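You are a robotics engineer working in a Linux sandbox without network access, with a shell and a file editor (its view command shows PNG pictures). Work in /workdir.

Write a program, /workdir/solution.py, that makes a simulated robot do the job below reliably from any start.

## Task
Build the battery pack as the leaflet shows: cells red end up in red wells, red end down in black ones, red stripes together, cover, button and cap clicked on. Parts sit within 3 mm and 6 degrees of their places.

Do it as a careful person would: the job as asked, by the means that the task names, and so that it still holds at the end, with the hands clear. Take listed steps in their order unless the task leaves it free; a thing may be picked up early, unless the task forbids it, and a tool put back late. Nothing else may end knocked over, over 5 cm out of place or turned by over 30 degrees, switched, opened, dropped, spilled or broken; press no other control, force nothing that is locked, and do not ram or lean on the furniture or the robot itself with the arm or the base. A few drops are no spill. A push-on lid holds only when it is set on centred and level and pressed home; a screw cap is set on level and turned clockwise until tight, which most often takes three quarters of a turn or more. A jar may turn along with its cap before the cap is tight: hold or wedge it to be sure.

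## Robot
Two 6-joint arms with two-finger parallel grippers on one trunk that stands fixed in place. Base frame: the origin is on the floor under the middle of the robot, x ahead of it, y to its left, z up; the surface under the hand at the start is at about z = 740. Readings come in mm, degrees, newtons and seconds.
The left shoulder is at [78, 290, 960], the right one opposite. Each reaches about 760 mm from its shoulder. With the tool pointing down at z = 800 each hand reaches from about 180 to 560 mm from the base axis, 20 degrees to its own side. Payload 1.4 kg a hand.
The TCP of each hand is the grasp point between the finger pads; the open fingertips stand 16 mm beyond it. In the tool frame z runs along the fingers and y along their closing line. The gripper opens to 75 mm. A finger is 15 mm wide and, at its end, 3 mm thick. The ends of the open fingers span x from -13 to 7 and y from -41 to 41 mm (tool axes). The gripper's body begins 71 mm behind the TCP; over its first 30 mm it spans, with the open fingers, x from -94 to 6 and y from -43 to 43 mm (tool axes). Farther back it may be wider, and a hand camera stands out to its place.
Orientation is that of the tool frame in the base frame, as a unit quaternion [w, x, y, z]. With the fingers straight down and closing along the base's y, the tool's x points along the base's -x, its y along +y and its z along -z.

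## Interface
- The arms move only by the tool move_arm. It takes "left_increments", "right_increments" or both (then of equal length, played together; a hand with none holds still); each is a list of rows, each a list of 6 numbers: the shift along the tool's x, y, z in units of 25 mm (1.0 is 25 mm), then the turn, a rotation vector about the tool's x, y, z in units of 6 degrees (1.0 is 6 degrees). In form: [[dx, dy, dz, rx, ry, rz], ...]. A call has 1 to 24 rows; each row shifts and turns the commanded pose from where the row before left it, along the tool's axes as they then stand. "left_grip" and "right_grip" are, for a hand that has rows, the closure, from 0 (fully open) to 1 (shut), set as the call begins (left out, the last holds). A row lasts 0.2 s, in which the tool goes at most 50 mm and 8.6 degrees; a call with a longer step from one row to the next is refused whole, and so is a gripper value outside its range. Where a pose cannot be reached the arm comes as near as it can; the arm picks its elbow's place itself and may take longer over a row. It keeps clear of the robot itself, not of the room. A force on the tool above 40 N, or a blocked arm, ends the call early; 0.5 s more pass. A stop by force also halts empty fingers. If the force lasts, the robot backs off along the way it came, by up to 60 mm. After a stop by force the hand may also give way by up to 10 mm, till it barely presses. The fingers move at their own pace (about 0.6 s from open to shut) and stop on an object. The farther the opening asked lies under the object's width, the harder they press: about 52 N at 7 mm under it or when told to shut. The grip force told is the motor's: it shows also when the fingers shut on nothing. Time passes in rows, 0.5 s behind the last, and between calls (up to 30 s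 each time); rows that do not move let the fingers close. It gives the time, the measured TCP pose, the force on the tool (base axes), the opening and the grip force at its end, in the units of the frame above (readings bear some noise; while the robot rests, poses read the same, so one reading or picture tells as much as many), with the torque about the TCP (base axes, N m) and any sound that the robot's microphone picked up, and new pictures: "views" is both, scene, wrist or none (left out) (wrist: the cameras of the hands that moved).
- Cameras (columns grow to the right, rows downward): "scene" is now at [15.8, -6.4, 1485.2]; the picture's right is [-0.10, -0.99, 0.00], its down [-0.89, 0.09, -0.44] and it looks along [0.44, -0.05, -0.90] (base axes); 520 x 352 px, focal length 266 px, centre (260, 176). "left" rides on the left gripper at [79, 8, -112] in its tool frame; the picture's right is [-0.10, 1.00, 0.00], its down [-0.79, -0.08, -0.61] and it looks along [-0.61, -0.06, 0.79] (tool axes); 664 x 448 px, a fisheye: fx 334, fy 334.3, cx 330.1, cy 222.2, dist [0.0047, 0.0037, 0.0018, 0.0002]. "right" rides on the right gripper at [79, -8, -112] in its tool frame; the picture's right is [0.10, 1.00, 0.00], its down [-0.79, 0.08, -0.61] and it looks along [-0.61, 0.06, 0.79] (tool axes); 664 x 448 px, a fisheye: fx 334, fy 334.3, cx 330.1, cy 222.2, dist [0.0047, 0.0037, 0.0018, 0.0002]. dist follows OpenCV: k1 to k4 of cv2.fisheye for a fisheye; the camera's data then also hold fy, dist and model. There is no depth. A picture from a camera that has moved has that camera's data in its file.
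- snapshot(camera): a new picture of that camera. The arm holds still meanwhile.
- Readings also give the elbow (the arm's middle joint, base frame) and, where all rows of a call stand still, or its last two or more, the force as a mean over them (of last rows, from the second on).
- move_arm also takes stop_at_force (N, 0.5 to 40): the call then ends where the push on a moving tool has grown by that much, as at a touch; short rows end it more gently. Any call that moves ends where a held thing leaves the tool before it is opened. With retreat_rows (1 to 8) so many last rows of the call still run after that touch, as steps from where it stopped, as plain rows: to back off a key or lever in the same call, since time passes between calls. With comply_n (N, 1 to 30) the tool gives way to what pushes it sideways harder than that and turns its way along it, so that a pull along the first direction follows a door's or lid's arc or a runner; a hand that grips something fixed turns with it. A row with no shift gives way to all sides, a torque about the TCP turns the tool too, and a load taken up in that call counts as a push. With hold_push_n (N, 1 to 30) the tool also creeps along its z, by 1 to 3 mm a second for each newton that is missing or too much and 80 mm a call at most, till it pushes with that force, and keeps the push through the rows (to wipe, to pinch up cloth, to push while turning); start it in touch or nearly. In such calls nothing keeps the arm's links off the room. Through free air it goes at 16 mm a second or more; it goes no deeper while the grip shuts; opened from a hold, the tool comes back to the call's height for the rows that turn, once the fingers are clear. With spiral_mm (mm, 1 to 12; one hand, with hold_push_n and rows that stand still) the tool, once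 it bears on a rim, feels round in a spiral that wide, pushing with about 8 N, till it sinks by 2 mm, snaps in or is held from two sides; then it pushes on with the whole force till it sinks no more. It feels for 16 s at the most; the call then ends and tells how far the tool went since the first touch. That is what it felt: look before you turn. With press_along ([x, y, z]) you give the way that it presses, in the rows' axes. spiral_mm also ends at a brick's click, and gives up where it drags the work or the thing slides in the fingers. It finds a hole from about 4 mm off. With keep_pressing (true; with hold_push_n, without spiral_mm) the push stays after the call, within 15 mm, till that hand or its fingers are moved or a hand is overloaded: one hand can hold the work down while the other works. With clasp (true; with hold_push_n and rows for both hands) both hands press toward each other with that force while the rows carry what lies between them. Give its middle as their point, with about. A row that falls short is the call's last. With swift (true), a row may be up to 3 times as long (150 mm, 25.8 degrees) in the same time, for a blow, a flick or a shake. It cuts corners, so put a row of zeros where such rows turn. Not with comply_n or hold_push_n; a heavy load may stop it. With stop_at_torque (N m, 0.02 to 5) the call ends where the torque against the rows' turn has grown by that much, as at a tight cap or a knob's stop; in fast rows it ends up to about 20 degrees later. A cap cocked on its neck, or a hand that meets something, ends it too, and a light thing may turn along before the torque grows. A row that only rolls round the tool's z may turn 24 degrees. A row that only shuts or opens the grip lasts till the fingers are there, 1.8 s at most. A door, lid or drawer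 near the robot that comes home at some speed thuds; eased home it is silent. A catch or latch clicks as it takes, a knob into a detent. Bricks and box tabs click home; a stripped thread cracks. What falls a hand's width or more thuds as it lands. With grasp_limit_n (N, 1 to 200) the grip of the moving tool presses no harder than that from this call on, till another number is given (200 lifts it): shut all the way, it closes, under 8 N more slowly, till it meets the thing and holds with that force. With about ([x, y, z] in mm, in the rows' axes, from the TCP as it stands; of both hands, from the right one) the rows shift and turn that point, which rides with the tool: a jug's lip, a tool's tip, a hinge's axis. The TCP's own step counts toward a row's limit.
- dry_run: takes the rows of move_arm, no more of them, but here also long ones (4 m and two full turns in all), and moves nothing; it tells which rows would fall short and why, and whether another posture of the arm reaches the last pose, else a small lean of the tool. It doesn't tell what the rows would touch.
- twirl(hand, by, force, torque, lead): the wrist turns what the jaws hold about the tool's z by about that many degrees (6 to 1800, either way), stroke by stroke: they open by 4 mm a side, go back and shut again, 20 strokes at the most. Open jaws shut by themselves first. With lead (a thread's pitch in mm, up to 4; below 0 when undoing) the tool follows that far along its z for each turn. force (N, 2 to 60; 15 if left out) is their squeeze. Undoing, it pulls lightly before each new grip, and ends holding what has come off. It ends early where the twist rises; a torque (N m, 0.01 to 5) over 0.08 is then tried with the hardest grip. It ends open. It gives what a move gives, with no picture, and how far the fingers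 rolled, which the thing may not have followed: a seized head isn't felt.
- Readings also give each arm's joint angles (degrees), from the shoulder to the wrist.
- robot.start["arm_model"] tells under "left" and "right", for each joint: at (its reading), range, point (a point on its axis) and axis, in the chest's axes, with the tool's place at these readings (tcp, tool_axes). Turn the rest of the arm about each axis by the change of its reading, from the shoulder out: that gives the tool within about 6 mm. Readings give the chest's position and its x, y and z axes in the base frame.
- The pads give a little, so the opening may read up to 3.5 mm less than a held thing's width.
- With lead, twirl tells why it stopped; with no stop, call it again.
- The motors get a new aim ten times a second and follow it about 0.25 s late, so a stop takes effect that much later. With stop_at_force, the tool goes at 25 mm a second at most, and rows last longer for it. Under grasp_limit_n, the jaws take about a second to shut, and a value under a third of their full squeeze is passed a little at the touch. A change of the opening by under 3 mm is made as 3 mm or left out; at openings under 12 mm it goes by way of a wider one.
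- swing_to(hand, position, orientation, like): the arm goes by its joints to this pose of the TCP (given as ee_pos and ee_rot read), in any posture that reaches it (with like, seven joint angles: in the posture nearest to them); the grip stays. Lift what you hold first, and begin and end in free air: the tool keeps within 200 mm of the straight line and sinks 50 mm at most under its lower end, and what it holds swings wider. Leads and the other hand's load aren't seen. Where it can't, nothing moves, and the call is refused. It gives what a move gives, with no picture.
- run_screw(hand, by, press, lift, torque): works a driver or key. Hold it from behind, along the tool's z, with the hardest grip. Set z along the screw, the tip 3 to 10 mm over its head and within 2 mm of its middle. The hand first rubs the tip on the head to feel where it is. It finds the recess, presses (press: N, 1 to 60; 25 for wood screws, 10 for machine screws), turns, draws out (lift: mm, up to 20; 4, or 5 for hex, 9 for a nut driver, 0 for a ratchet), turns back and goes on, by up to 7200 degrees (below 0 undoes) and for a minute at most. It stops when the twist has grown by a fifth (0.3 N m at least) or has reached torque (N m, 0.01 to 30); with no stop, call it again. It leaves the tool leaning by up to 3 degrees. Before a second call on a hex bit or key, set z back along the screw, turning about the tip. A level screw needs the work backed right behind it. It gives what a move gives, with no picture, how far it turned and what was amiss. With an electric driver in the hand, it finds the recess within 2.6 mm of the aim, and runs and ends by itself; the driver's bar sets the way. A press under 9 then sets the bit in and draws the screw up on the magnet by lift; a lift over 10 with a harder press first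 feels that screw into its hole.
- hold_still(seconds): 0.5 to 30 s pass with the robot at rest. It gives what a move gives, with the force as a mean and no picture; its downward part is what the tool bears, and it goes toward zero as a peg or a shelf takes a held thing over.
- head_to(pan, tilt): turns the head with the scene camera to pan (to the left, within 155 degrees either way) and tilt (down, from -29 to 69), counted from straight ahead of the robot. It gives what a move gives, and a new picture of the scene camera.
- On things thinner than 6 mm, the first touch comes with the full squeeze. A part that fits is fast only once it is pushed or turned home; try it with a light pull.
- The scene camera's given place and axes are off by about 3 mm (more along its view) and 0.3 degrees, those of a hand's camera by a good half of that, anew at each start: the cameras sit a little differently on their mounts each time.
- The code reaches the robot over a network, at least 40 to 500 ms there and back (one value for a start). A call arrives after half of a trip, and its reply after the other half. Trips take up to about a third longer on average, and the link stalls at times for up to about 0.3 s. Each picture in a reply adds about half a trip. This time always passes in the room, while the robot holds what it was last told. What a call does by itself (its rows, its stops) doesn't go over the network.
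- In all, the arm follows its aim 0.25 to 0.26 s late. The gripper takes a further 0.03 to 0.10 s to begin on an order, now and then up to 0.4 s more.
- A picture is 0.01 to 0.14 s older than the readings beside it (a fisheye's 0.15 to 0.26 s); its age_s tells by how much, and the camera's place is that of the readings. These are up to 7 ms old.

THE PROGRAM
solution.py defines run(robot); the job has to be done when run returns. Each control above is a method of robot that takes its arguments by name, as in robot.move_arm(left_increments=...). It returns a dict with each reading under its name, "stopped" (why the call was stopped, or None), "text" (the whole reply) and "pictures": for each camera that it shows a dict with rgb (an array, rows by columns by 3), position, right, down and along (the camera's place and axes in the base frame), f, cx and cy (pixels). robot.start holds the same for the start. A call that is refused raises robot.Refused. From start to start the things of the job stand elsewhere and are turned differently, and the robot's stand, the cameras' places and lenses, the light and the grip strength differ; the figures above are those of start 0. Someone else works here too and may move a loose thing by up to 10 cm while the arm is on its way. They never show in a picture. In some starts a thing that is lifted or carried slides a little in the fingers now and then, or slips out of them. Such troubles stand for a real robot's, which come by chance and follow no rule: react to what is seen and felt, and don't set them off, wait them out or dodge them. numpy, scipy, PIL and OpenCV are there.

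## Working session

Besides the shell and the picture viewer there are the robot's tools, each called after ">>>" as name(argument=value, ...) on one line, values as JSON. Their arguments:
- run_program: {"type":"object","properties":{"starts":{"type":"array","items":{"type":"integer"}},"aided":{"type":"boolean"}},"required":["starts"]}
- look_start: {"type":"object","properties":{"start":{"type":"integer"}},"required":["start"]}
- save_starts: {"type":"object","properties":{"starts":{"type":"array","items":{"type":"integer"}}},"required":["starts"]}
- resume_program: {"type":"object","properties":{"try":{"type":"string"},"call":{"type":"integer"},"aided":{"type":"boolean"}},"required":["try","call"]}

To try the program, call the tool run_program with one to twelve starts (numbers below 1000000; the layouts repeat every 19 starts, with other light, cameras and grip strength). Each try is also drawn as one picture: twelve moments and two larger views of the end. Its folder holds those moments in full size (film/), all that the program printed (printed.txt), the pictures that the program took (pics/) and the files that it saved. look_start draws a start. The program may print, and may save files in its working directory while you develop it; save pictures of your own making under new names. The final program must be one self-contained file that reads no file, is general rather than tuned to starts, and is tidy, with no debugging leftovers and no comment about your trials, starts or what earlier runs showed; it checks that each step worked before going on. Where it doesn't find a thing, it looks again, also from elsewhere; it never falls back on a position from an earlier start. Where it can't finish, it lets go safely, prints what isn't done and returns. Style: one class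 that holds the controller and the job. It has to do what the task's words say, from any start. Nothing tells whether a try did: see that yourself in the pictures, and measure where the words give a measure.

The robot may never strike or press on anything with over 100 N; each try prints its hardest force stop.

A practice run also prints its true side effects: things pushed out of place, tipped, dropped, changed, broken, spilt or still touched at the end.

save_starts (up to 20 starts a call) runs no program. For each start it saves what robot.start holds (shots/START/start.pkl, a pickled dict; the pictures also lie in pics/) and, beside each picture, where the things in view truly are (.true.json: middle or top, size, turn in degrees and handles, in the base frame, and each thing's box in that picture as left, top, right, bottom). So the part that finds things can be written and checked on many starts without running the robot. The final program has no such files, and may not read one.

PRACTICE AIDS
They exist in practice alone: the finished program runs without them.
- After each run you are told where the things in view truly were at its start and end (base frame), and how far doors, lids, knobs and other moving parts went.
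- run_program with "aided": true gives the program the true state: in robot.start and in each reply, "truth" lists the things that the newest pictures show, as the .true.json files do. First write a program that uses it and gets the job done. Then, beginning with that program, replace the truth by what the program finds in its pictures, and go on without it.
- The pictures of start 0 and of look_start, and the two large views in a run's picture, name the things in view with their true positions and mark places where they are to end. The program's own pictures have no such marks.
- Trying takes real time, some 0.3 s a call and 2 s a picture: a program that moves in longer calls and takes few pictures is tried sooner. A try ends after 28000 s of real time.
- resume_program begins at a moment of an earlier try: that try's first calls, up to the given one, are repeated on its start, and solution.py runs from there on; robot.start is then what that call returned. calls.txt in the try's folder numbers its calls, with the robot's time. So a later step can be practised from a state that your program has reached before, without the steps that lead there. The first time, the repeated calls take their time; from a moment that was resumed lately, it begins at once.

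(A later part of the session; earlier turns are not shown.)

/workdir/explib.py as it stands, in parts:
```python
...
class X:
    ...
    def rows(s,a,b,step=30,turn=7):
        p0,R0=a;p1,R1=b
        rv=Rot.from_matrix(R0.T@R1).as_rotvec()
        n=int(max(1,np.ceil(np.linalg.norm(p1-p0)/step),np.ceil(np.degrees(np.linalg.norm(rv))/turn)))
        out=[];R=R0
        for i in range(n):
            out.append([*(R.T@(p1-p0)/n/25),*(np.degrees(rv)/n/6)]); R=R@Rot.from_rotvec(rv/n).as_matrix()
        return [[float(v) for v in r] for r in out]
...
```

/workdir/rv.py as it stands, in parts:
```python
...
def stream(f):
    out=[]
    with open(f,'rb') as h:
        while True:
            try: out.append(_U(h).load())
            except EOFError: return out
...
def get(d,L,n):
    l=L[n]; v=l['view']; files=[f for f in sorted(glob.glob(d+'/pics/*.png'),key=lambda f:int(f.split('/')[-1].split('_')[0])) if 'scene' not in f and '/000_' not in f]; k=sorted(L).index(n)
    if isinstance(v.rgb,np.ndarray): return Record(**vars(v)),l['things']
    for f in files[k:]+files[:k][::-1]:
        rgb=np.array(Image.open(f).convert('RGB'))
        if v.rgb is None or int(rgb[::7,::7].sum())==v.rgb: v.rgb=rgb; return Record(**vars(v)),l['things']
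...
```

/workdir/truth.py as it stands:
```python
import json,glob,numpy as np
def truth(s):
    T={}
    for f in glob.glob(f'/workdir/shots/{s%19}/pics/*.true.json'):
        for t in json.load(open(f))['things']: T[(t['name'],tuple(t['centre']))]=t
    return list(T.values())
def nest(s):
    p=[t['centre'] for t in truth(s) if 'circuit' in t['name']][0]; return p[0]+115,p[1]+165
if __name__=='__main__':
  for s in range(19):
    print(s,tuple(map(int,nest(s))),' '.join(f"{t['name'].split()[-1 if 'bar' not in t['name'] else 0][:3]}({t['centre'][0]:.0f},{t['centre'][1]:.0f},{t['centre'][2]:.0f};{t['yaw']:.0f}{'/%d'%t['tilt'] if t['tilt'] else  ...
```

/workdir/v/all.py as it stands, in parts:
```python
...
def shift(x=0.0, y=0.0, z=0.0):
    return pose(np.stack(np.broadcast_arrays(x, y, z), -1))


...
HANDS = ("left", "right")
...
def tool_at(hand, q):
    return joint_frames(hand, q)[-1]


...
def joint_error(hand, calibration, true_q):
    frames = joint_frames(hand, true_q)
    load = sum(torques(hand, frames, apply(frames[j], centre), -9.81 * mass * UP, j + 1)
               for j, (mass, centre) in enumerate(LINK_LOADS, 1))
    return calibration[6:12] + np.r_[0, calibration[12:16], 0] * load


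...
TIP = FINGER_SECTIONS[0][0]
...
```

```bash
cd /workdir && grep -E "TAKE|sits|PRESS|SLID|lower|SOUND|SETB|STOP|SET D|search|NOT|FAIL|END|Error|jaws 0|ribs|TOP" runs/020_start24/log.txt | cut -c1-130
```

```text
293 851s    ribs 1.9
295 858s    ribs 0.0
295 858s    ribs 0.6
295 858s TOP [-0.  0.  1.]
295 858s TAKE button right grasp 35 w 16.1 skew 0 seats True cost 6.1 [433.2  77.8 -11.2]
299 867s   jaws 0.0 -> 14.8, 57 N
300 869s   look r 0.95/57 jump [-0.5 -1.7 -0.2] held 0.40 [-0.7  0.   0.3 -0.  -0.3  0. ] SLID
303 880s  lower False height 5.4 off [-1.2  2.6]
305 888s  lower True height -0.3 off [-0.3  0. ]
311 902s  sits True [-1.1  0.3  0.5  1.8 -1.4 -1.2] pack [nan nan nan nan nan nan nan nan nan nan nan nan nan nan nan nan nan 98.]
311 902s PRESS ON
318 925s SETBACK the button did not click
320 934s    ribs 0.2
320 934s    ribs 0.9
322 943s    ribs 0.2
322 943s    ribs 1.2
322 943s TOP [ 0.  0. -1.]
322 943s TAKE button right grasp 63 w 16.1 skew 0 seats False cost 24.2 [ 39.7   0.2 112.7]
327 959s   jaws 0.0 -> 14.4, 57 N
328 961s SET DOWN [ 295.1 -132.2   11.9] [ 0. -1.  0.]
336 984s    ribs 0.3
339 998s TOP [-0. -1.  0.]
339 998s TAKE button right grasp 72 w 16.1 skew 0 seats True cost 6.9 [ 298.7 -134.    11.8]
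343 1008s   jaws 0.0 -> 14.8, 57 N
347 1021s  lower False height 5.3 off [-1.   4.7]
351 1033s  lower False height 5.3 off [-1.1  5. ]
355 1045s  lower False height 5.3 off [-1.3  4.5]
359 1056s  lower False height 4.9 off [-1.7  1.2]
361 1064s  lower True height 2.4 off [-0.4  0.6]
367 1079s  sits True [-1.1  0.3  1.3  0.9 -0.7 -0.8] pack [nan nan nan nan nan nan nan nan nan nan nan nan nan nan nan nan nan 97.
367 1079s PRESS ON
370 1088s SOUND snap
371 1090s TAKE cap right grasp 2 w 34 skew 0 seats True cost 3.4 [307.  -32.   -0.1]
375 1099s   jaws 0.0 -> 32.9, 57 N
380 1114s  lower True height 0.9 off [-2.4  1. ]
388 1138s  sits False [ 2.1  2.6 -0.1 -0.2 -0.3 -0.3] pack [nan nan nan nan nan nan nan nan nan nan nan nan nan nan nan nan nan 96
388 1138s SETBACK the cap does not sit in its place
388 1138s TAKE cap left grasp 4 w 34 skew 0 seats True cost 2.5 [-13.9   2.   96.6]
392 1148s   jaws 0.0 -> 32.9, 57 N
397 1159s  lower True height 1.0 off [0.4 0.3]
398 1162s SOUND snap
402 1172s END with 19 parts, cpu 29
```

```bash
cd /workdir && sed -n '/^339 998s TAKE/,/^390/p' runs/020_start24/log.txt | cut -c1-140 | sed 's/  */ /g'
```

```text
339 998s TAKE button right grasp 72 w 16.1 skew 0 seats True cost 6.9 [ 298.7 -134. 11.8]
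340 1003s look r 0.92/136 jump [0.2 2. 0.3] 
340 1003s refit BUTTON 0.81/116/0.55 [ 0.1 0.1 -0.1 1.1 0.2 0.1] 
341 1005s glide miss [-1.1 1.8 -0.7] F [0 0 1]
341 1005s look r 0.91/111 jump [-0.1 -1.4 0.2] 
341 1005s refit BUTTON 0.82/116/0.53 [-0.1 0. -0. -0. -0. 0.3] 
342 1007s glide miss [-0.8 0.8 0.6] F [ 0 -1 0]
343 1008s jaws 0.0 -> 14.8, 57 N
344 1010s glide miss [-0.2 0.7 0.1] F [ 0 -1 0]
344 1010s look r 0.91/117 jump [ 0.1 0.1 -0.1] held 0.79 [-1.2 -0.1 -0.5 0. -0.4 0. ]
344 1010s INSERT 17
345 1016s look r 0.76/281 jump [ 1.6 0.8 -0.2] held 0.84 [-1.2 -0.3 -0.8 0.2 -0.4 -0.1]
345 1016s refit COVER 0.81/705/0.97 [-0.1 -0.1 0.1 -0. -0.1 0.1] 
346 1018s glide miss [ 2.7 -2.1 -0. ] F [-2 -1 0]
346 1018s look r 0.79/273 jump [-1.3 1. 0.1] held 0.81 [-1. -0.3 -1. 0.1 -0.4 0. ]
346 1018s refit COVER 0.81/659/0.98 [-0.1 -0.1 0.1 -0. -0.1 0. ] 
347 1021s glide miss [4. 1.7 7.6] F [ 0 -1 2]
347 1021s look r 0.80/271 jump [ 0.6 -0.8 0.4] held 0.72 [-0.9 -0.2 -1.2 0. -0.4 0.1]
347 1021s lower False height 5.3 off [-1. 4.7]
348 1028s push 4 N moved [-2.4 0.7 0.5 0.1 1.5 0.4] F [-1 -1 3]
349 1029s glide miss [ 0.3 -1.7 -2.2] F [ 2 1 -1]
350 1030s glide miss [2.3 0.3 2.1] F [ 1 -1 1]
350 1030s look r 0.79/280 jump [ 0.4 -0.5 -0.3] held 0.78 [-1. -0.3 -1. -0. -0.4 0.2]
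350 1030s refit COVER 0.81/686/0.98 [-0.1 -0.2 0.1 -0. -0.1 -0.1] 
351 1033s glide miss [4.9 1.1 7.9] F [-1 0 2]
351 1033s look r 0.79/269 jump [ 0.1 -0.2 -0. ] held 0.68 [-0.9 -0.1 -1.2 0. -0.5 0.2]
351 1033s lower False height 5.3 off [-1.1 5. ]
352 1039s push 4 N moved [-2.8 1.3 0.4 -0. 1.6 0.6] F [1 0 2]
353 1040s glide miss [ 0.3 0.1 -2.4] F [ 0 -1 -1]
354 1042s glide miss [1.4 0.4 2.5] F [0 0 1]
354 1042s look r 0.81/283 jump [-0.4 0.4 0.3] held 0.75 [-1.5 -0.1 -0.4 0.1 -0.5 0. ]
354 1042s refit COVER 0.81/703/0.98 [-0.1 -0.1 0.1 -0. -0.1 -0.1] 
355 1045s glide miss [3.6 1.8 7.6] F [0 0 3]
355 1045s look r 0.77/249 jump [-0.1 -0.5 0.3] held 0.76 [-1.2 -0.1 -0.8 0.1 -0.5 0.1]
355 1045s lower False height 5.3 off [-1.3 4.5]
356 1051s push 4 N moved [ 0.6 -0.7 0.6 -0.2 0.9 0.2] F [1 0 4]
357 1052s glide miss [-0.2 -0.6 -3. ] F [-2 -3 0]
358 1054s glide miss [ 1.6 -0.6 2.1] F [ 2 1 -2]
358 1054s look r 0.82/251 jump [ 0.4 -0.5 -1. ] held 0.82 [-0.9 -0.3 -1.1 0.1 -0.6 0. ]
358 1054s refit COVER 0.82/683/0.99 [-0.2 -0.1 0.1 -0. -0.1 -0. ] 
359 1056s glide miss [1.5 0.4 7.1] F [-2 -2 4]
359 1056s look r 0.82/256 jump [-0.1 0.1 0.8] held 0.66 [-1.2 -0.3 -0.8 0.1 -0.5 0.1]
359 1056s lower False height 4.9 off [-1.7 1.2]
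360 1063s push 4 N moved [-2.4 -1.7 -2.4 -0.7 0.7 -0.1] F [ 0 -1 3]
361 1064s glide miss [ 0.8 -0.6 5.7] F [-1 -1 3]
361 1064s look r 0.80/255 jump [-0.1 -0. -0.3] held 0.81 [-1.5 -0.3 -0.5 0.1 -0.5 0. ]
361 1064s lower True height 2.4 off [-0.4 0.6]
362 1068s push 15 N moved [ 0.8 -1.5 0.3 -0.1 0. -0.3] F [3 2 2]
363 1071s push 24 N moved [-0.5 0.8 -0.3 -0. 0.1 0.1] F [-4 -3 2]
364 1074s push 30 N moved [-0.1 -0.1 0.1 0.1 -0.1 -0.2] F [-3 0 3]
366 1076s jaws 24.1 -> 24.8, 0 N
367 1079s glide miss [2.3 1.1 1.4] F [2 1 0]
367 1079s look r 0.87/280 jump [-0.2 0.1 -0.6] 
367 1079s refit COVER 0.86/658/0.97 [-0. -0.1 0. -0. -0.1 0.1] 
367 1079s refit BUTTON 0.66/128/0.94 [-1. 0.1 1.3 0.9 -0.7 -0.7] 
367 1079s sits True [-1.1 0.3 1.3 0.9 -0.7 -0.8] pack [nan nan nan nan nan nan nan nan nan nan nan nan nan nan nan nan nan 97.]
367 1079s PRESS ON
368 1082s look r 0.77/357 jump [-0.6 1.5 0.2] 
369 1085s glide miss [0.9 2.2 3. ] F [0 0 2]
370 1088s SOUND snap
370 1088s push 15 N moved [ 0.5 -1.8 -1.8 -0.6 0.4 -0.3] F [-1 0 5]
371 1090s glide miss [2.4 1. 0.1] F [ 1 1 -1]
371 1090s == seat 18 cap
371 1090s TAKE cap right grasp 2 w 34 skew 0 seats True cost 3.4 [307. -32. -0.1]
372 1093s look r 0.86/268 jump [-0.4 -0.9 0.3] 
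372 1093s refit CAP 0.85/149/1.00 [ 0.7 -0. -0.6 -0. -0.4 0.2] 
373 1096s glide miss [0.1 2.9 0.1] F [0 0 1]
373 1096s look r 0.88/223 jump [ 0. -1.3 0.1] 
373 1096s refit CAP 0.74/149/0.98 [ 0.1 0.1 0. 0.1 -0.3 -0.1] 
374 1098s glide miss [-1.9 0.7 0. ] F [-1 0 1]
375 1099s jaws 0.0 -> 32.9, 57 N
376 1101s glide miss [1.1 0.9 1.7] F [ 0 0 -1]
376 1101s look r 0.87/230 jump [-0.3 1.3 -0.4] held 0.71 [-1. -0. 0.8 -0.1 -0. 0.2]
376 1101s INSERT 18
377 1106s look r 0.81/355 jump [ 0.8 -0.8 0.1] held 0.71 [-0.4 -0. 0.4 -0.1 0.4 0.1]
377 1106s refit COVER 0.82/676/0.97 [-0.2 -0.2 0.3 -0.1 -0. -0. ] 
378 1108s glide miss [2.3 1.4 2.5] F [2 2 0]
378 1108s look r 0.80/311 jump [-0.5 0.3 -0.2] held 0.68 [-0.1 -0. -0. 0. 0.8 0.2]
378 1108s refit COVER 0.82/671/0.98 [-0.1 -0.1 0.2 -0.1 -0. 0.1] 
379 1112s glide miss [1.6 1.8 4.8] F [1 2 0]
379 1112s look r 0.79/284 jump [ 0.3 -0.8 0.1] held 0.70 [-0.2 -0. 0.2 0.1 0.4 0.2]
380 1114s glide miss [2.1 1. 3.7] F [0 1 2]
380 1114s look r 0.83/279 jump [-1.1 1.3 0.3] held 0.70 [-0.1 -0. 0.3 0.1 0.2 0.1]
380 1114s lower True height 0.9 off [-2.4 1. ]
381 1118s push 15 N moved [ 1.1 -0.3 -1. -0.5 0.2 -0. ] F [2 4 3]
382 1121s push 24 N moved [ 0.2 -0.3 -0.6 -0.5 0.6 -0. ] F [-5 -5 -1]
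383 1124s push 30 N moved [ 0.9 -0.1 -0.4 -0.1 0.4 0.2] F [-6 -6 0]
385 1126s jaws 42.0 -> 41.8, 0 N
386 1128s glide miss [3.5 1.2 6.4] F [ 0 -1 -1]
386 1128s look r 0.83/302 jump [ 1.1 -1.6 -0.2] 
386 1128s refit COVER 0.80/652/0.96 [-0. -0. 0.2 -0. -0. -0.2] 
386 1128s refit CAP 0.89/125/0.96 [ 1.4 2.5 0.3 -0.1 -0. -0.5] 
388 1138s look l 0.73/323 jump [-1.5 -1.5 0.2] 
388 1138s refit COVER 0.66/702/0.87 [ 0. -0. 0.1 0. 0.1 -0.1] 
388 1138s refit CAP 0.90/294/0.99 [ 0.7 -0. -0.4 -0.1 -0.3 -0.1] 
388 1138s sits False [ 2.1 2.6 -0.1 -0.2 -0.3 -0.3] pack [nan nan nan nan nan nan nan nan nan nan nan nan nan nan nan nan nan 96. 82.]
388 1138s SETBACK the cap does not sit in its place
388 1138s TAKE cap left grasp 4 w 34 skew 0 seats True cost 2.5 [-13.9 2. 96.6]
389 1142s look l 0.89/313 jump [-0.2 -0.8 0. ] 
389 1142s refit CAP 0.83/148/0.99 [-0.2 -0.1 0.3 -0. -0.3 0.3] 
390 1144s glide miss [-0.7 -1.5 1. ] F [-1 0 0]
```

```bash
cd /workdir && SC=4 W=500 H=420 Z=20 C=3 python rv.py 20_24 344 345 346 347 350 351
```

```text
(no output)
```

View /workdir/v/a.png

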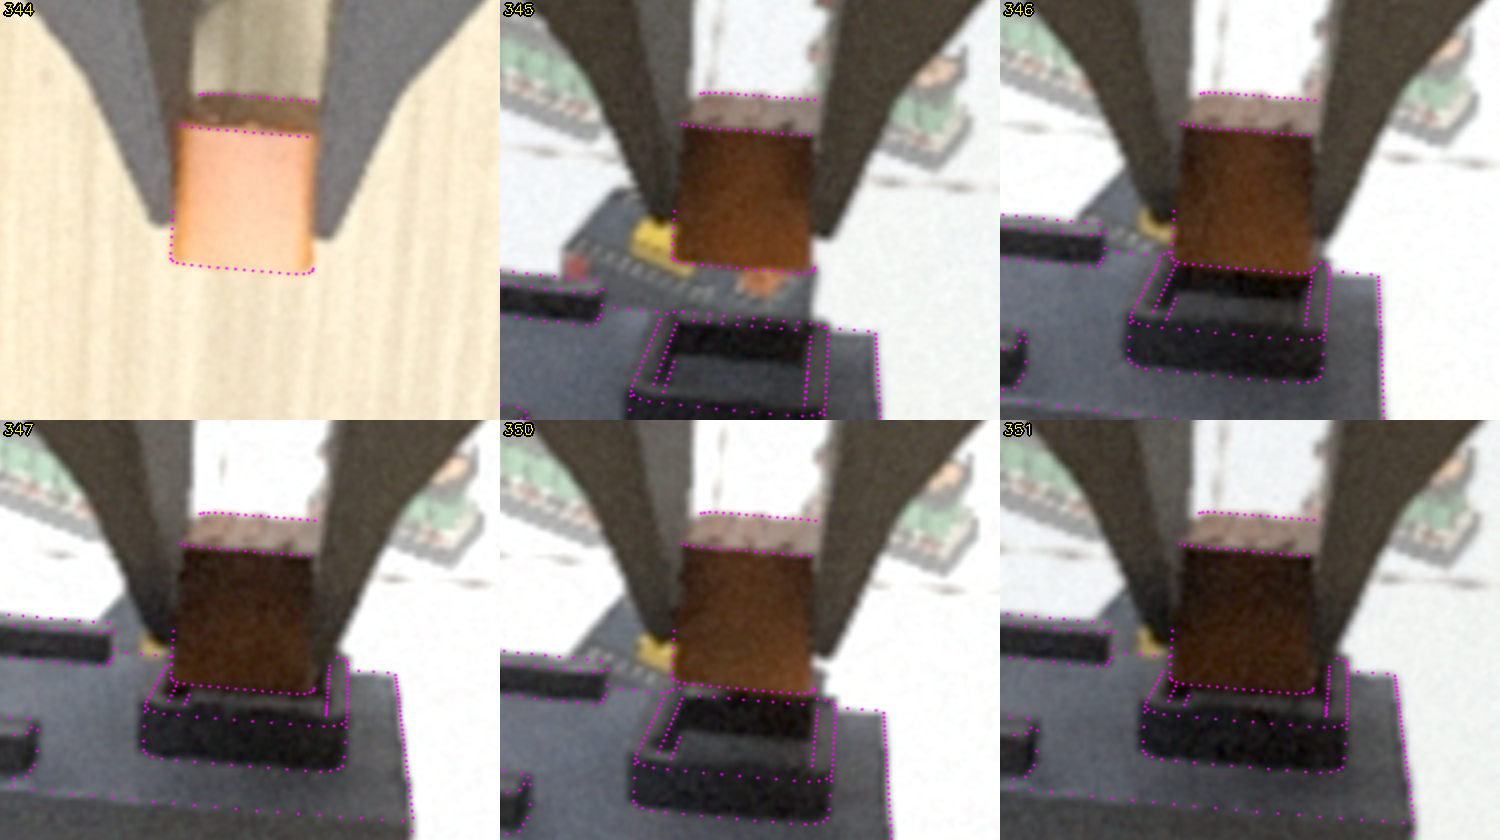

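```bash
cd /workdir && cat > lag.py <<'E'
from rv import *
import re
def load(d):
    P=stream(d+'/plays.pkl'); kind={}
    lines=open(d+'/log.txt').read().split('\n')
    for l in lines:
        m=re.match(r'(\d+) \d+s\s+(\w+)',l)
        if m: kind.setdefault(int(m[1]),set()).add(m[2])
    out={h:[] for h in HANDS}; low=False
    for i,p in enumerate(P):
        k=kind.get(p['n'],set()); rows=p['rows']
        p['kind']='jaws' if 'jaws' in k and 'glide' not in k else 'push' if 'push' in k or len(rows)==1 and 'glide' not in k else 'glide' if 'glide' in k else 'travel'
        if 'STOPPED' in k: p['kind']='stop'
        if p['kind']=='glide':
            nxt=[kind.get(p['n']+j,set()) for j in range(3)]
            T0,T1=tool_at(p['hand'],p['q0']),tool_at(p['hand'],rows[-1])
            p['down']=T1[2,3]<T0[2,3]
            if p['held'] and p['down'] and ('refit' not in k): p['kind']='contact'
        out[p['hand']].append(p)
    return out
D=[]
for d in sorted(glob.glob('runs/01[67]_*'))+['runs/020_start24']:
    for h,ps in load(d).items():
        for p in ps:
            p['tau']=joint_error(h,np.r_[np.zeros(12),np.ones(4),np.zeros(6)],p['q1'])
            T=tool_at(h,p['q1'])@shift(z=TIP); p['J']=np.stack([(tool_at(h,p['q1']+.01*e)@shift(z=TIP)-T)[:3,3]/.01 for e in np.eye(6)],-1)
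        D.append((d,h,ps))
pickle.dump(D,open('v/lag.pkl','wb'))
from collections import Counter
print(Counter(p['kind'] for _,_,ps in D for p in ps))
# regression of lag on direction and load
for j in range(6):
    X=[];Y=[]
    for d,h,ps in D:
        for p in ps:
            if p['kind'] in('glide','travel') and len(p['rows'])>=3:
                ch=p['q1'][j]-p['q0'][j]; last=p['rows'][-1,j]-p['rows'][-3,j]
                if abs(ch)>1 and abs(last)>.3 and ch*last>0:
                    s=np.sign(ch); t=p['tau'][j]; X.append([1,t,s,s*abs(t),s*abs(last)]); Y.append(p['rows'][-1,j]-p['q1'][j])
    X,Y=np.array(X),np.array(Y); c=np.linalg.lstsq(X,Y,rcond=None)[0]; c0=np.linalg.lstsq(X[:,[0,2]],Y,rcond=None)[0]
    print(j,len(Y),np.array2string(c,precision=3),'res %.3f vs %.3f'%((Y-X@c).std(),(Y-X[:,[0,2]]@c0).std()),'tau',np.percentile(X[:,1],[5,50,95]))
E
python lag.py
```

```text
Counter({'glide': 2300, 'travel': 1891, 'jaws': 850, 'contact': 750, 'push': 745})
0 1520 [ 0.255 -0.     0.276  0.     0.059] res 2.812 vs 2.815 tau [0. 0. 0.]
1 3022 [ 0.067 -0.016  0.128  0.027  0.011] res 0.379 vs 0.391 tau [ 1.9  8.9 12.3]
2 2831 [-0.149  0.02   0.146 -0.004  0.03 ] res 0.617 vs 0.620 tau [3.8 4.9 5.5]
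3 3111 [ 0.    -0.111  0.199 -0.06   0.008] res 0.512 vs 0.514 tau [-0.2  0.3  0.8]
4 804 [ 0.165  3.104 -0.244 -0.35   0.808] res 2.725 vs 2.803 tau [-0.1 -0.   0.2]
5 1592 [ 0.658 -0.    -1.353  0.     0.878] res 7.642 vs 7.930 tau [0. 0. 0.]
```

```bash
cd /workdir && cat > lag2.py <<'E'
from lib import *
D=pickle.load(open('v/lag.pkl','rb'))
def robust(X,Y):
    w=np.ones(len(Y))
    for _ in range(10):
        c=np.linalg.lstsq(X*w[:,None],Y*w,rcond=None)[0]; r=Y-X@c; s=1.48*np.median(abs(r)); w=(abs(r)<4*s)*1.
    return c,r[w>0].std()
for j in range(6):
    X=[];Y=[];G=[]
    for g,(d,h,ps) in enumerate(D):
        for p in ps:
            if p['kind'] in('glide','travel') and len(p['rows'])>=3:
                ch=p['q1'][j]-p['q0'][j]; last=p['rows'][-1,j]-p['rows'][-3,j]
                if abs(ch)>1 and abs(last)>.3 and ch*last>0:
                    s=np.sign(ch); t=p['tau'][j]; X.append([1,t,s,s*abs(t),s*min(abs(last),3),p['held']]); Y.append(p['rows'][-1,j]-p['q1'][j]); G.append(g)
    X,Y,G=np.array(X),np.array(Y),np.array(G); O=np.eye(len(D))[G]
    c,r=robust(X,Y); c0,r0=robust(X[:,[0,2]],Y); c1,r1=robust(np.c_[O,O*X[:,2:3]],Y); c2,r2=robust(np.c_[X[:,[1,3,4,5]],O,O*X[:,2:3]],Y); c3,r3=robust(np.c_[O*X[:,1:2],X[:,[3,4,5]],O,O*X[:,2:3]],Y)
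    print(j,len(Y),np.array2string(c,precision=3),'res %.3f base %.3f per-arm %.3f +terms %.3f + per-arm tau %.3f'%(r,r0,r1,r2,r3),np.array2string(c2[:4],precision=3), 'sd tau coef %.3f'%c3[:len(D)].std())
E
python lag2.py
```

```text
0 1520 [-0.022  0.     0.135  0.     0.016  0.012] res 0.183 base 0.186 per-arm 0.164 +terms 0.164 + per-arm tau 0.164 [-0.     0.     0.015  0.014] sd tau coef 0.000
1 3022 [ 0.027 -0.007  0.049  0.031  0.029 -0.132] res 0.299 base 0.322 per-arm 0.280 +terms 0.255 + per-arm tau 0.247 [-0.008  0.031  0.027 -0.133] sd tau coef 0.022
2 2831 [ 0.003 -0.013 -0.007  0.018  0.064 -0.059] res 0.436 base 0.444 per-arm 0.389 +terms 0.386 + per-arm tau 0.377 [ 0.003  0.028  0.054 -0.063] sd tau coef 0.306
3 3111 [ 0.028 -0.123  0.131 -0.007  0.037 -0.065] res 0.365 base 0.363 per-arm 0.330 +terms 0.326 + per-arm tau 0.320 [-0.118  0.004  0.032 -0.068] sd tau coef 0.245
4 804 [-0.022 -0.1    0.223  0.022  0.018  0.025] res 0.161 base 0.162 per-arm 0.151 +terms 0.150 + per-arm tau 0.143 [-0.136  0.056  0.013  0.028] sd tau coef 1.232
5 1592 [-0.045  0.     0.174  0.     0.024  0.009] res 0.248 base 0.248 per-arm 0.224 +terms 0.224 + per-arm tau 0.224 [0.    0.    0.015 0.003] sd tau coef 0.000
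```

```bash
cd /workdir && for f in runs/01[4-7]_*/log.txt; do grep -H -A3 "STOPPED" $f | cut -c6-210 | sed 's/  */ /g; s/log.txt//'; done | grep -v "^$" | head -70; echo; for f in runs/01[67]_*/log.txt; do grep -H "SLID" $f | awk '{print}' | cut -c6-140 | sed 's/  */ /g; s/log.txt//; s/jump.*held/held/' ; done | python -c "
import sys,re
for l in sys.stdin:
    v=[float(x) for x in re.findall(r'-?\d+\.\d*',l.split('[')[-1])]
    if max(map(abs,v[:3]))>4 or max(map(abs,v[3:]))>9: print(l.rstrip())
" | head -40
```

```text
015_start3/:37 133s STOPPED move_arm stopped in row 4 (right hand): the arm was blocked; the commanded pose is now the measured one clock: 132.8
015_start3/-left_ee_pos: [178.4, 376.6, 978.7]
015_start3/-left_ee_rot: [0.016, 0.002, 1.0, 0.008]
015_start3/-left_ft_force: [0.1, -0.7, -0.4]
016_start2/:305 835s STOPPED move_arm stopped in row 8 (right hand): the arm was blocked (hand on something outside); the commanded pose is now the measured one | 'clock: 835.0\nleft_ee_pos: [180.5,
016_start2/-306 836s push 30 N moved [-0.5 1.4 0.7 -0. 0.2 0.1] F [-7 -6 0]
016_start2/-308 838s jaws 24.1 -> 24.7, 0 N
016_start2/-309 840s glide miss [ 1. -0.5 -1.8] F [1 2 0]
016_start9/:95 274s STOPPED move_arm stopped in row 7 (left hand): the held thing left the tool; the commanded pose is now the measured one | 'clock: 274.2\nleft_ee_pos: [486.8, 231.5, 850.7]\nleft_
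016_start9/-96 275s glide miss [ 1.1 -0.8 1.6] F [0 1 0]
016_start9/-96 275s SETBACK the cell slipped out
016_start9/-97 278s look l 0.83/1038 jump [ 1.8 1.8 -1.2] 
017_start19/:114 314s STOPPED move_arm stopped in row 5 (right hand): the held thing left the tool; the commanded pose is now the measured one | 'clock: 314.3\nleft_ee_pos: [178.3, 377.8, 980.3]\nle
017_start19/-115 315s glide miss [-0.8 -0.6 -0.4] F [-1 0 1]
017_start19/-115 315s SETBACK the cell slipped out
017_start19/-116 318s look r 0.74/1092 jump [ 0.2 0.3 -0.5] 
017_start34/:163 454s STOPPED move_arm stopped in row 8 (left hand): the held thing left the tool; the commanded pose is now the measured one | 'clock: 453.7\nleft_ee_pos: [412.2, -4.2, 904.0]\nleft
017_start34/-164 455s SETBACK the contact carrier slipped out
017_start34/-165 457s look l 0.76/987 jump [-0. -0.1 0.4] 
017_start34/-167 465s look r 0.84/505 jump [ 0.2 -0.6 0.3] 
017_start35/:104 310s STOPPED move_arm stopped in row 6 (left hand): the held thing left the tool; the commanded pose is now the measured one | 'clock: 309.8\nleft_ee_pos: [406.2, 503.3, 937.5]\nlef
017_start35/-105 311s SETBACK the cell slipped out
017_start35/-106 313s look l 0.77/858 jump [-0. 1.6 0.9] 
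017_start35/-107 316s look l 0.88/326 jump [ 1.4 0.1 -0.9] 
017_start35/:244 672s STOPPED move_arm stopped in row 6 (left hand): the held thing left the tool; the commanded pose is now the measured one | 'clock: 671.7\nleft_ee_pos: [496.7, -50.3, 904.4]\nlef
017_start35/-244 672s SOUND thud
017_start35/-246 673s look l 0.83/135 jump [ 0.7 0.3 -1.3] held 0.42 [ 1.1 -0.1 0.1 -0. 0.3 -0. ]
017_start35/-247 678s look l 0.72/460 jump [-1.3 -0.8 1.7] held 0.58 [-3.1 3.2 -8.8 -1.2 3.5 -1.5] SLID
017_start35/:322 902s STOPPED move_arm stopped in row 15 (left hand): the arm was blocked; the commanded pose is now the measured one | 'clock: 902.1\nleft_ee_pos: [442.6, 118.9, 930.9]\nleft_ee_rot
017_start35/-324 907s look l 0.31/489 jump [ 0.2 -0.3 0.8] 
017_start35/:325 910s STOPPED move_arm stopped in row 10 (left hand): the held thing left the tool; the commanded pose is now the measured one | 'clock: 909.9\nleft_ee_pos: [403.8, 104.6, 930.5]\nle
017_start35/-327 914s look l 0.41/634 jump [0. 0. 0.] 
017_start35/-327 914s search: missing ['cover'] cpu 70
017_start35/-328 947s look l 0.35/537 jump [-0. 0. 0.] 

016_start11/:122 343s look l 0.71/664 held 0.65 [ 6.5 1.5 -6.2 -1.1 4. 0.9] SLID
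016_start11/:130 368s look l 0.69/697 held 0.61 [ 13.2 1. -13.2 -0.5 8.7 0.5] SLID
016_start11/:135 384s look l 0.61/687 held 0.74 [ 23. 0. -21.7 -0.2 24.4 -0. ] SLID
016_start11/:143 408s look l 0.60/681 held 0.70 [ 18. 0.5 -16.1 -2.2 22.4 -0.8] SLID
016_start13/:136 359s look l 0.81/631 held 0.57 [ 2.5 0.3 -6. 1.5 -2.6 1.2] SLID
016_start14/:112 304s look l 0.78/867 held 0.53 [ 4.1 0.8 -6.4 1.9 -2.3 0.7] SLID
016_start14/:251 660s look r 0.76/523 held 0.76 [ 3.4 -0.6 5.6 0.4 1.7 -0.3] SLID
016_start18/:93 302s look l 0.89/772 held 0.49 [-7.8 -0.5 -0.1 0.4 -5.9 0.1] SLID
016_start18/:108 348s look l 0.73/904 held 0.60 [-8.6 0.3 -0.6 -0.2 -8.2 0.4] SLID
016_start18/:123 393s look l 0.78/856 held 0.32 [ 0.9 0.5 -4.1 0.3 -1.9 -0. ] SLID
016_start2/:114 322s look l 0.78/867 held 0.44 [ 3.9 0.4 -7.2 0.9 -0.1 -0.3] SLID
016_start2/:138 383s look l 0.75/610 held 0.52 [ 2.2 -0.2 -4.8 -0.7 -3.7 -0.2] SLID
016_start3/:104 294s look l 0.73/889 held 0.55 [-7.6 0.1 -1.1 -0. -6.6 0.4] SLID
016_start8/:67 206s look l 0.93/209 held 0.56 [-6.9 -1.4 12. 1. -6.7 2.3] SLID
016_start8/:108 313s look l 0.76/974 held 0.60 [ 6.9 0.9 -3.9 -0.6 4.2 0.3] SLID
016_start8/:146 409s look l 0.74/633 held 0.51 [ 2.9 0.3 -4.5 0.8 -1. -0.1] SLID
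016_start8/:154 425s look l 0.81/741 held 0.70 [ 0.1 -0.3 11.4 -0.1 -1.9 0.1] SLID
016_start8/:236 633s look l 0.87/43 held 0.61 [ 0.6 -3.9 4.6 2.8 0.5 -1.2] SLID
017_start24/:351 1017s look l 0.80/311 held 0.62 [ 1.9 -0.4 -1.7 0.6 11.8 3.6] SLID
017_start24/:400 1158s look l 0.81/299 held 0.52 [ 2.9 1. 3.4 -2.3 -10.8 3.5] SLID
017_start24/:423 1220s look l 0.78/299 held 0.68 [ -0.4 -0.4 5.7 0.9 -17.6 3.9] SLID
017_start26/:116 324s look l 0.78/842 held 0.58 [ 2. 0.5 -4.6 0.9 -1. -0.3] SLID
017_start26/:139 378s look l 0.79/631 held 0.58 [-0. -0.1 -4.1 -0.9 -2.1 -0. ] SLID
017_start29/:37 145s look l 0.90/1060 held 0.67 [ 2. -0.5 8.2 0.3 1.5 0.3] SLID
017_start29/:40 156s look l 0.83/963 held 0.69 [-4.5 -1.2 12.9 0.7 -1.9 0.8] SLID
017_start31/:164 438s look l 0.81/606 held 0.71 [ 6. 0.9 -4.8 -0.6 4.4 1.1] SLID
017_start35/:247 678s look l 0.72/460 held 0.58 [-3.1 3.2 -8.8 -1.2 3.5 -1.5] SLID
017_start35/:248 681s look l 0.68/461 held 0.61 [-10.5 4.7 -10.8 0.3 16.6 -0.1] SLID
017_start35/:249 686s look l 0.58/437 held 0.69 [-3.7 5.4 -4. 2.5 25.2 -0.5] SLID
017_start35/:252 695s look l 0.63/313 held 0.83 [ 6.2 5.1 -13.4 -2.8 24.3 -5.6] SLID
017_start36/:128 388s look l 0.90/502 held 0.65 [-5.8 -1.2 0.5 1. -6.5 -1.6] SLID
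017_start36/:226 659s look r 0.65/37 held 0.59 [-4.1 -5.6 7. 4.7 -1.3 -0.2] SLID
```

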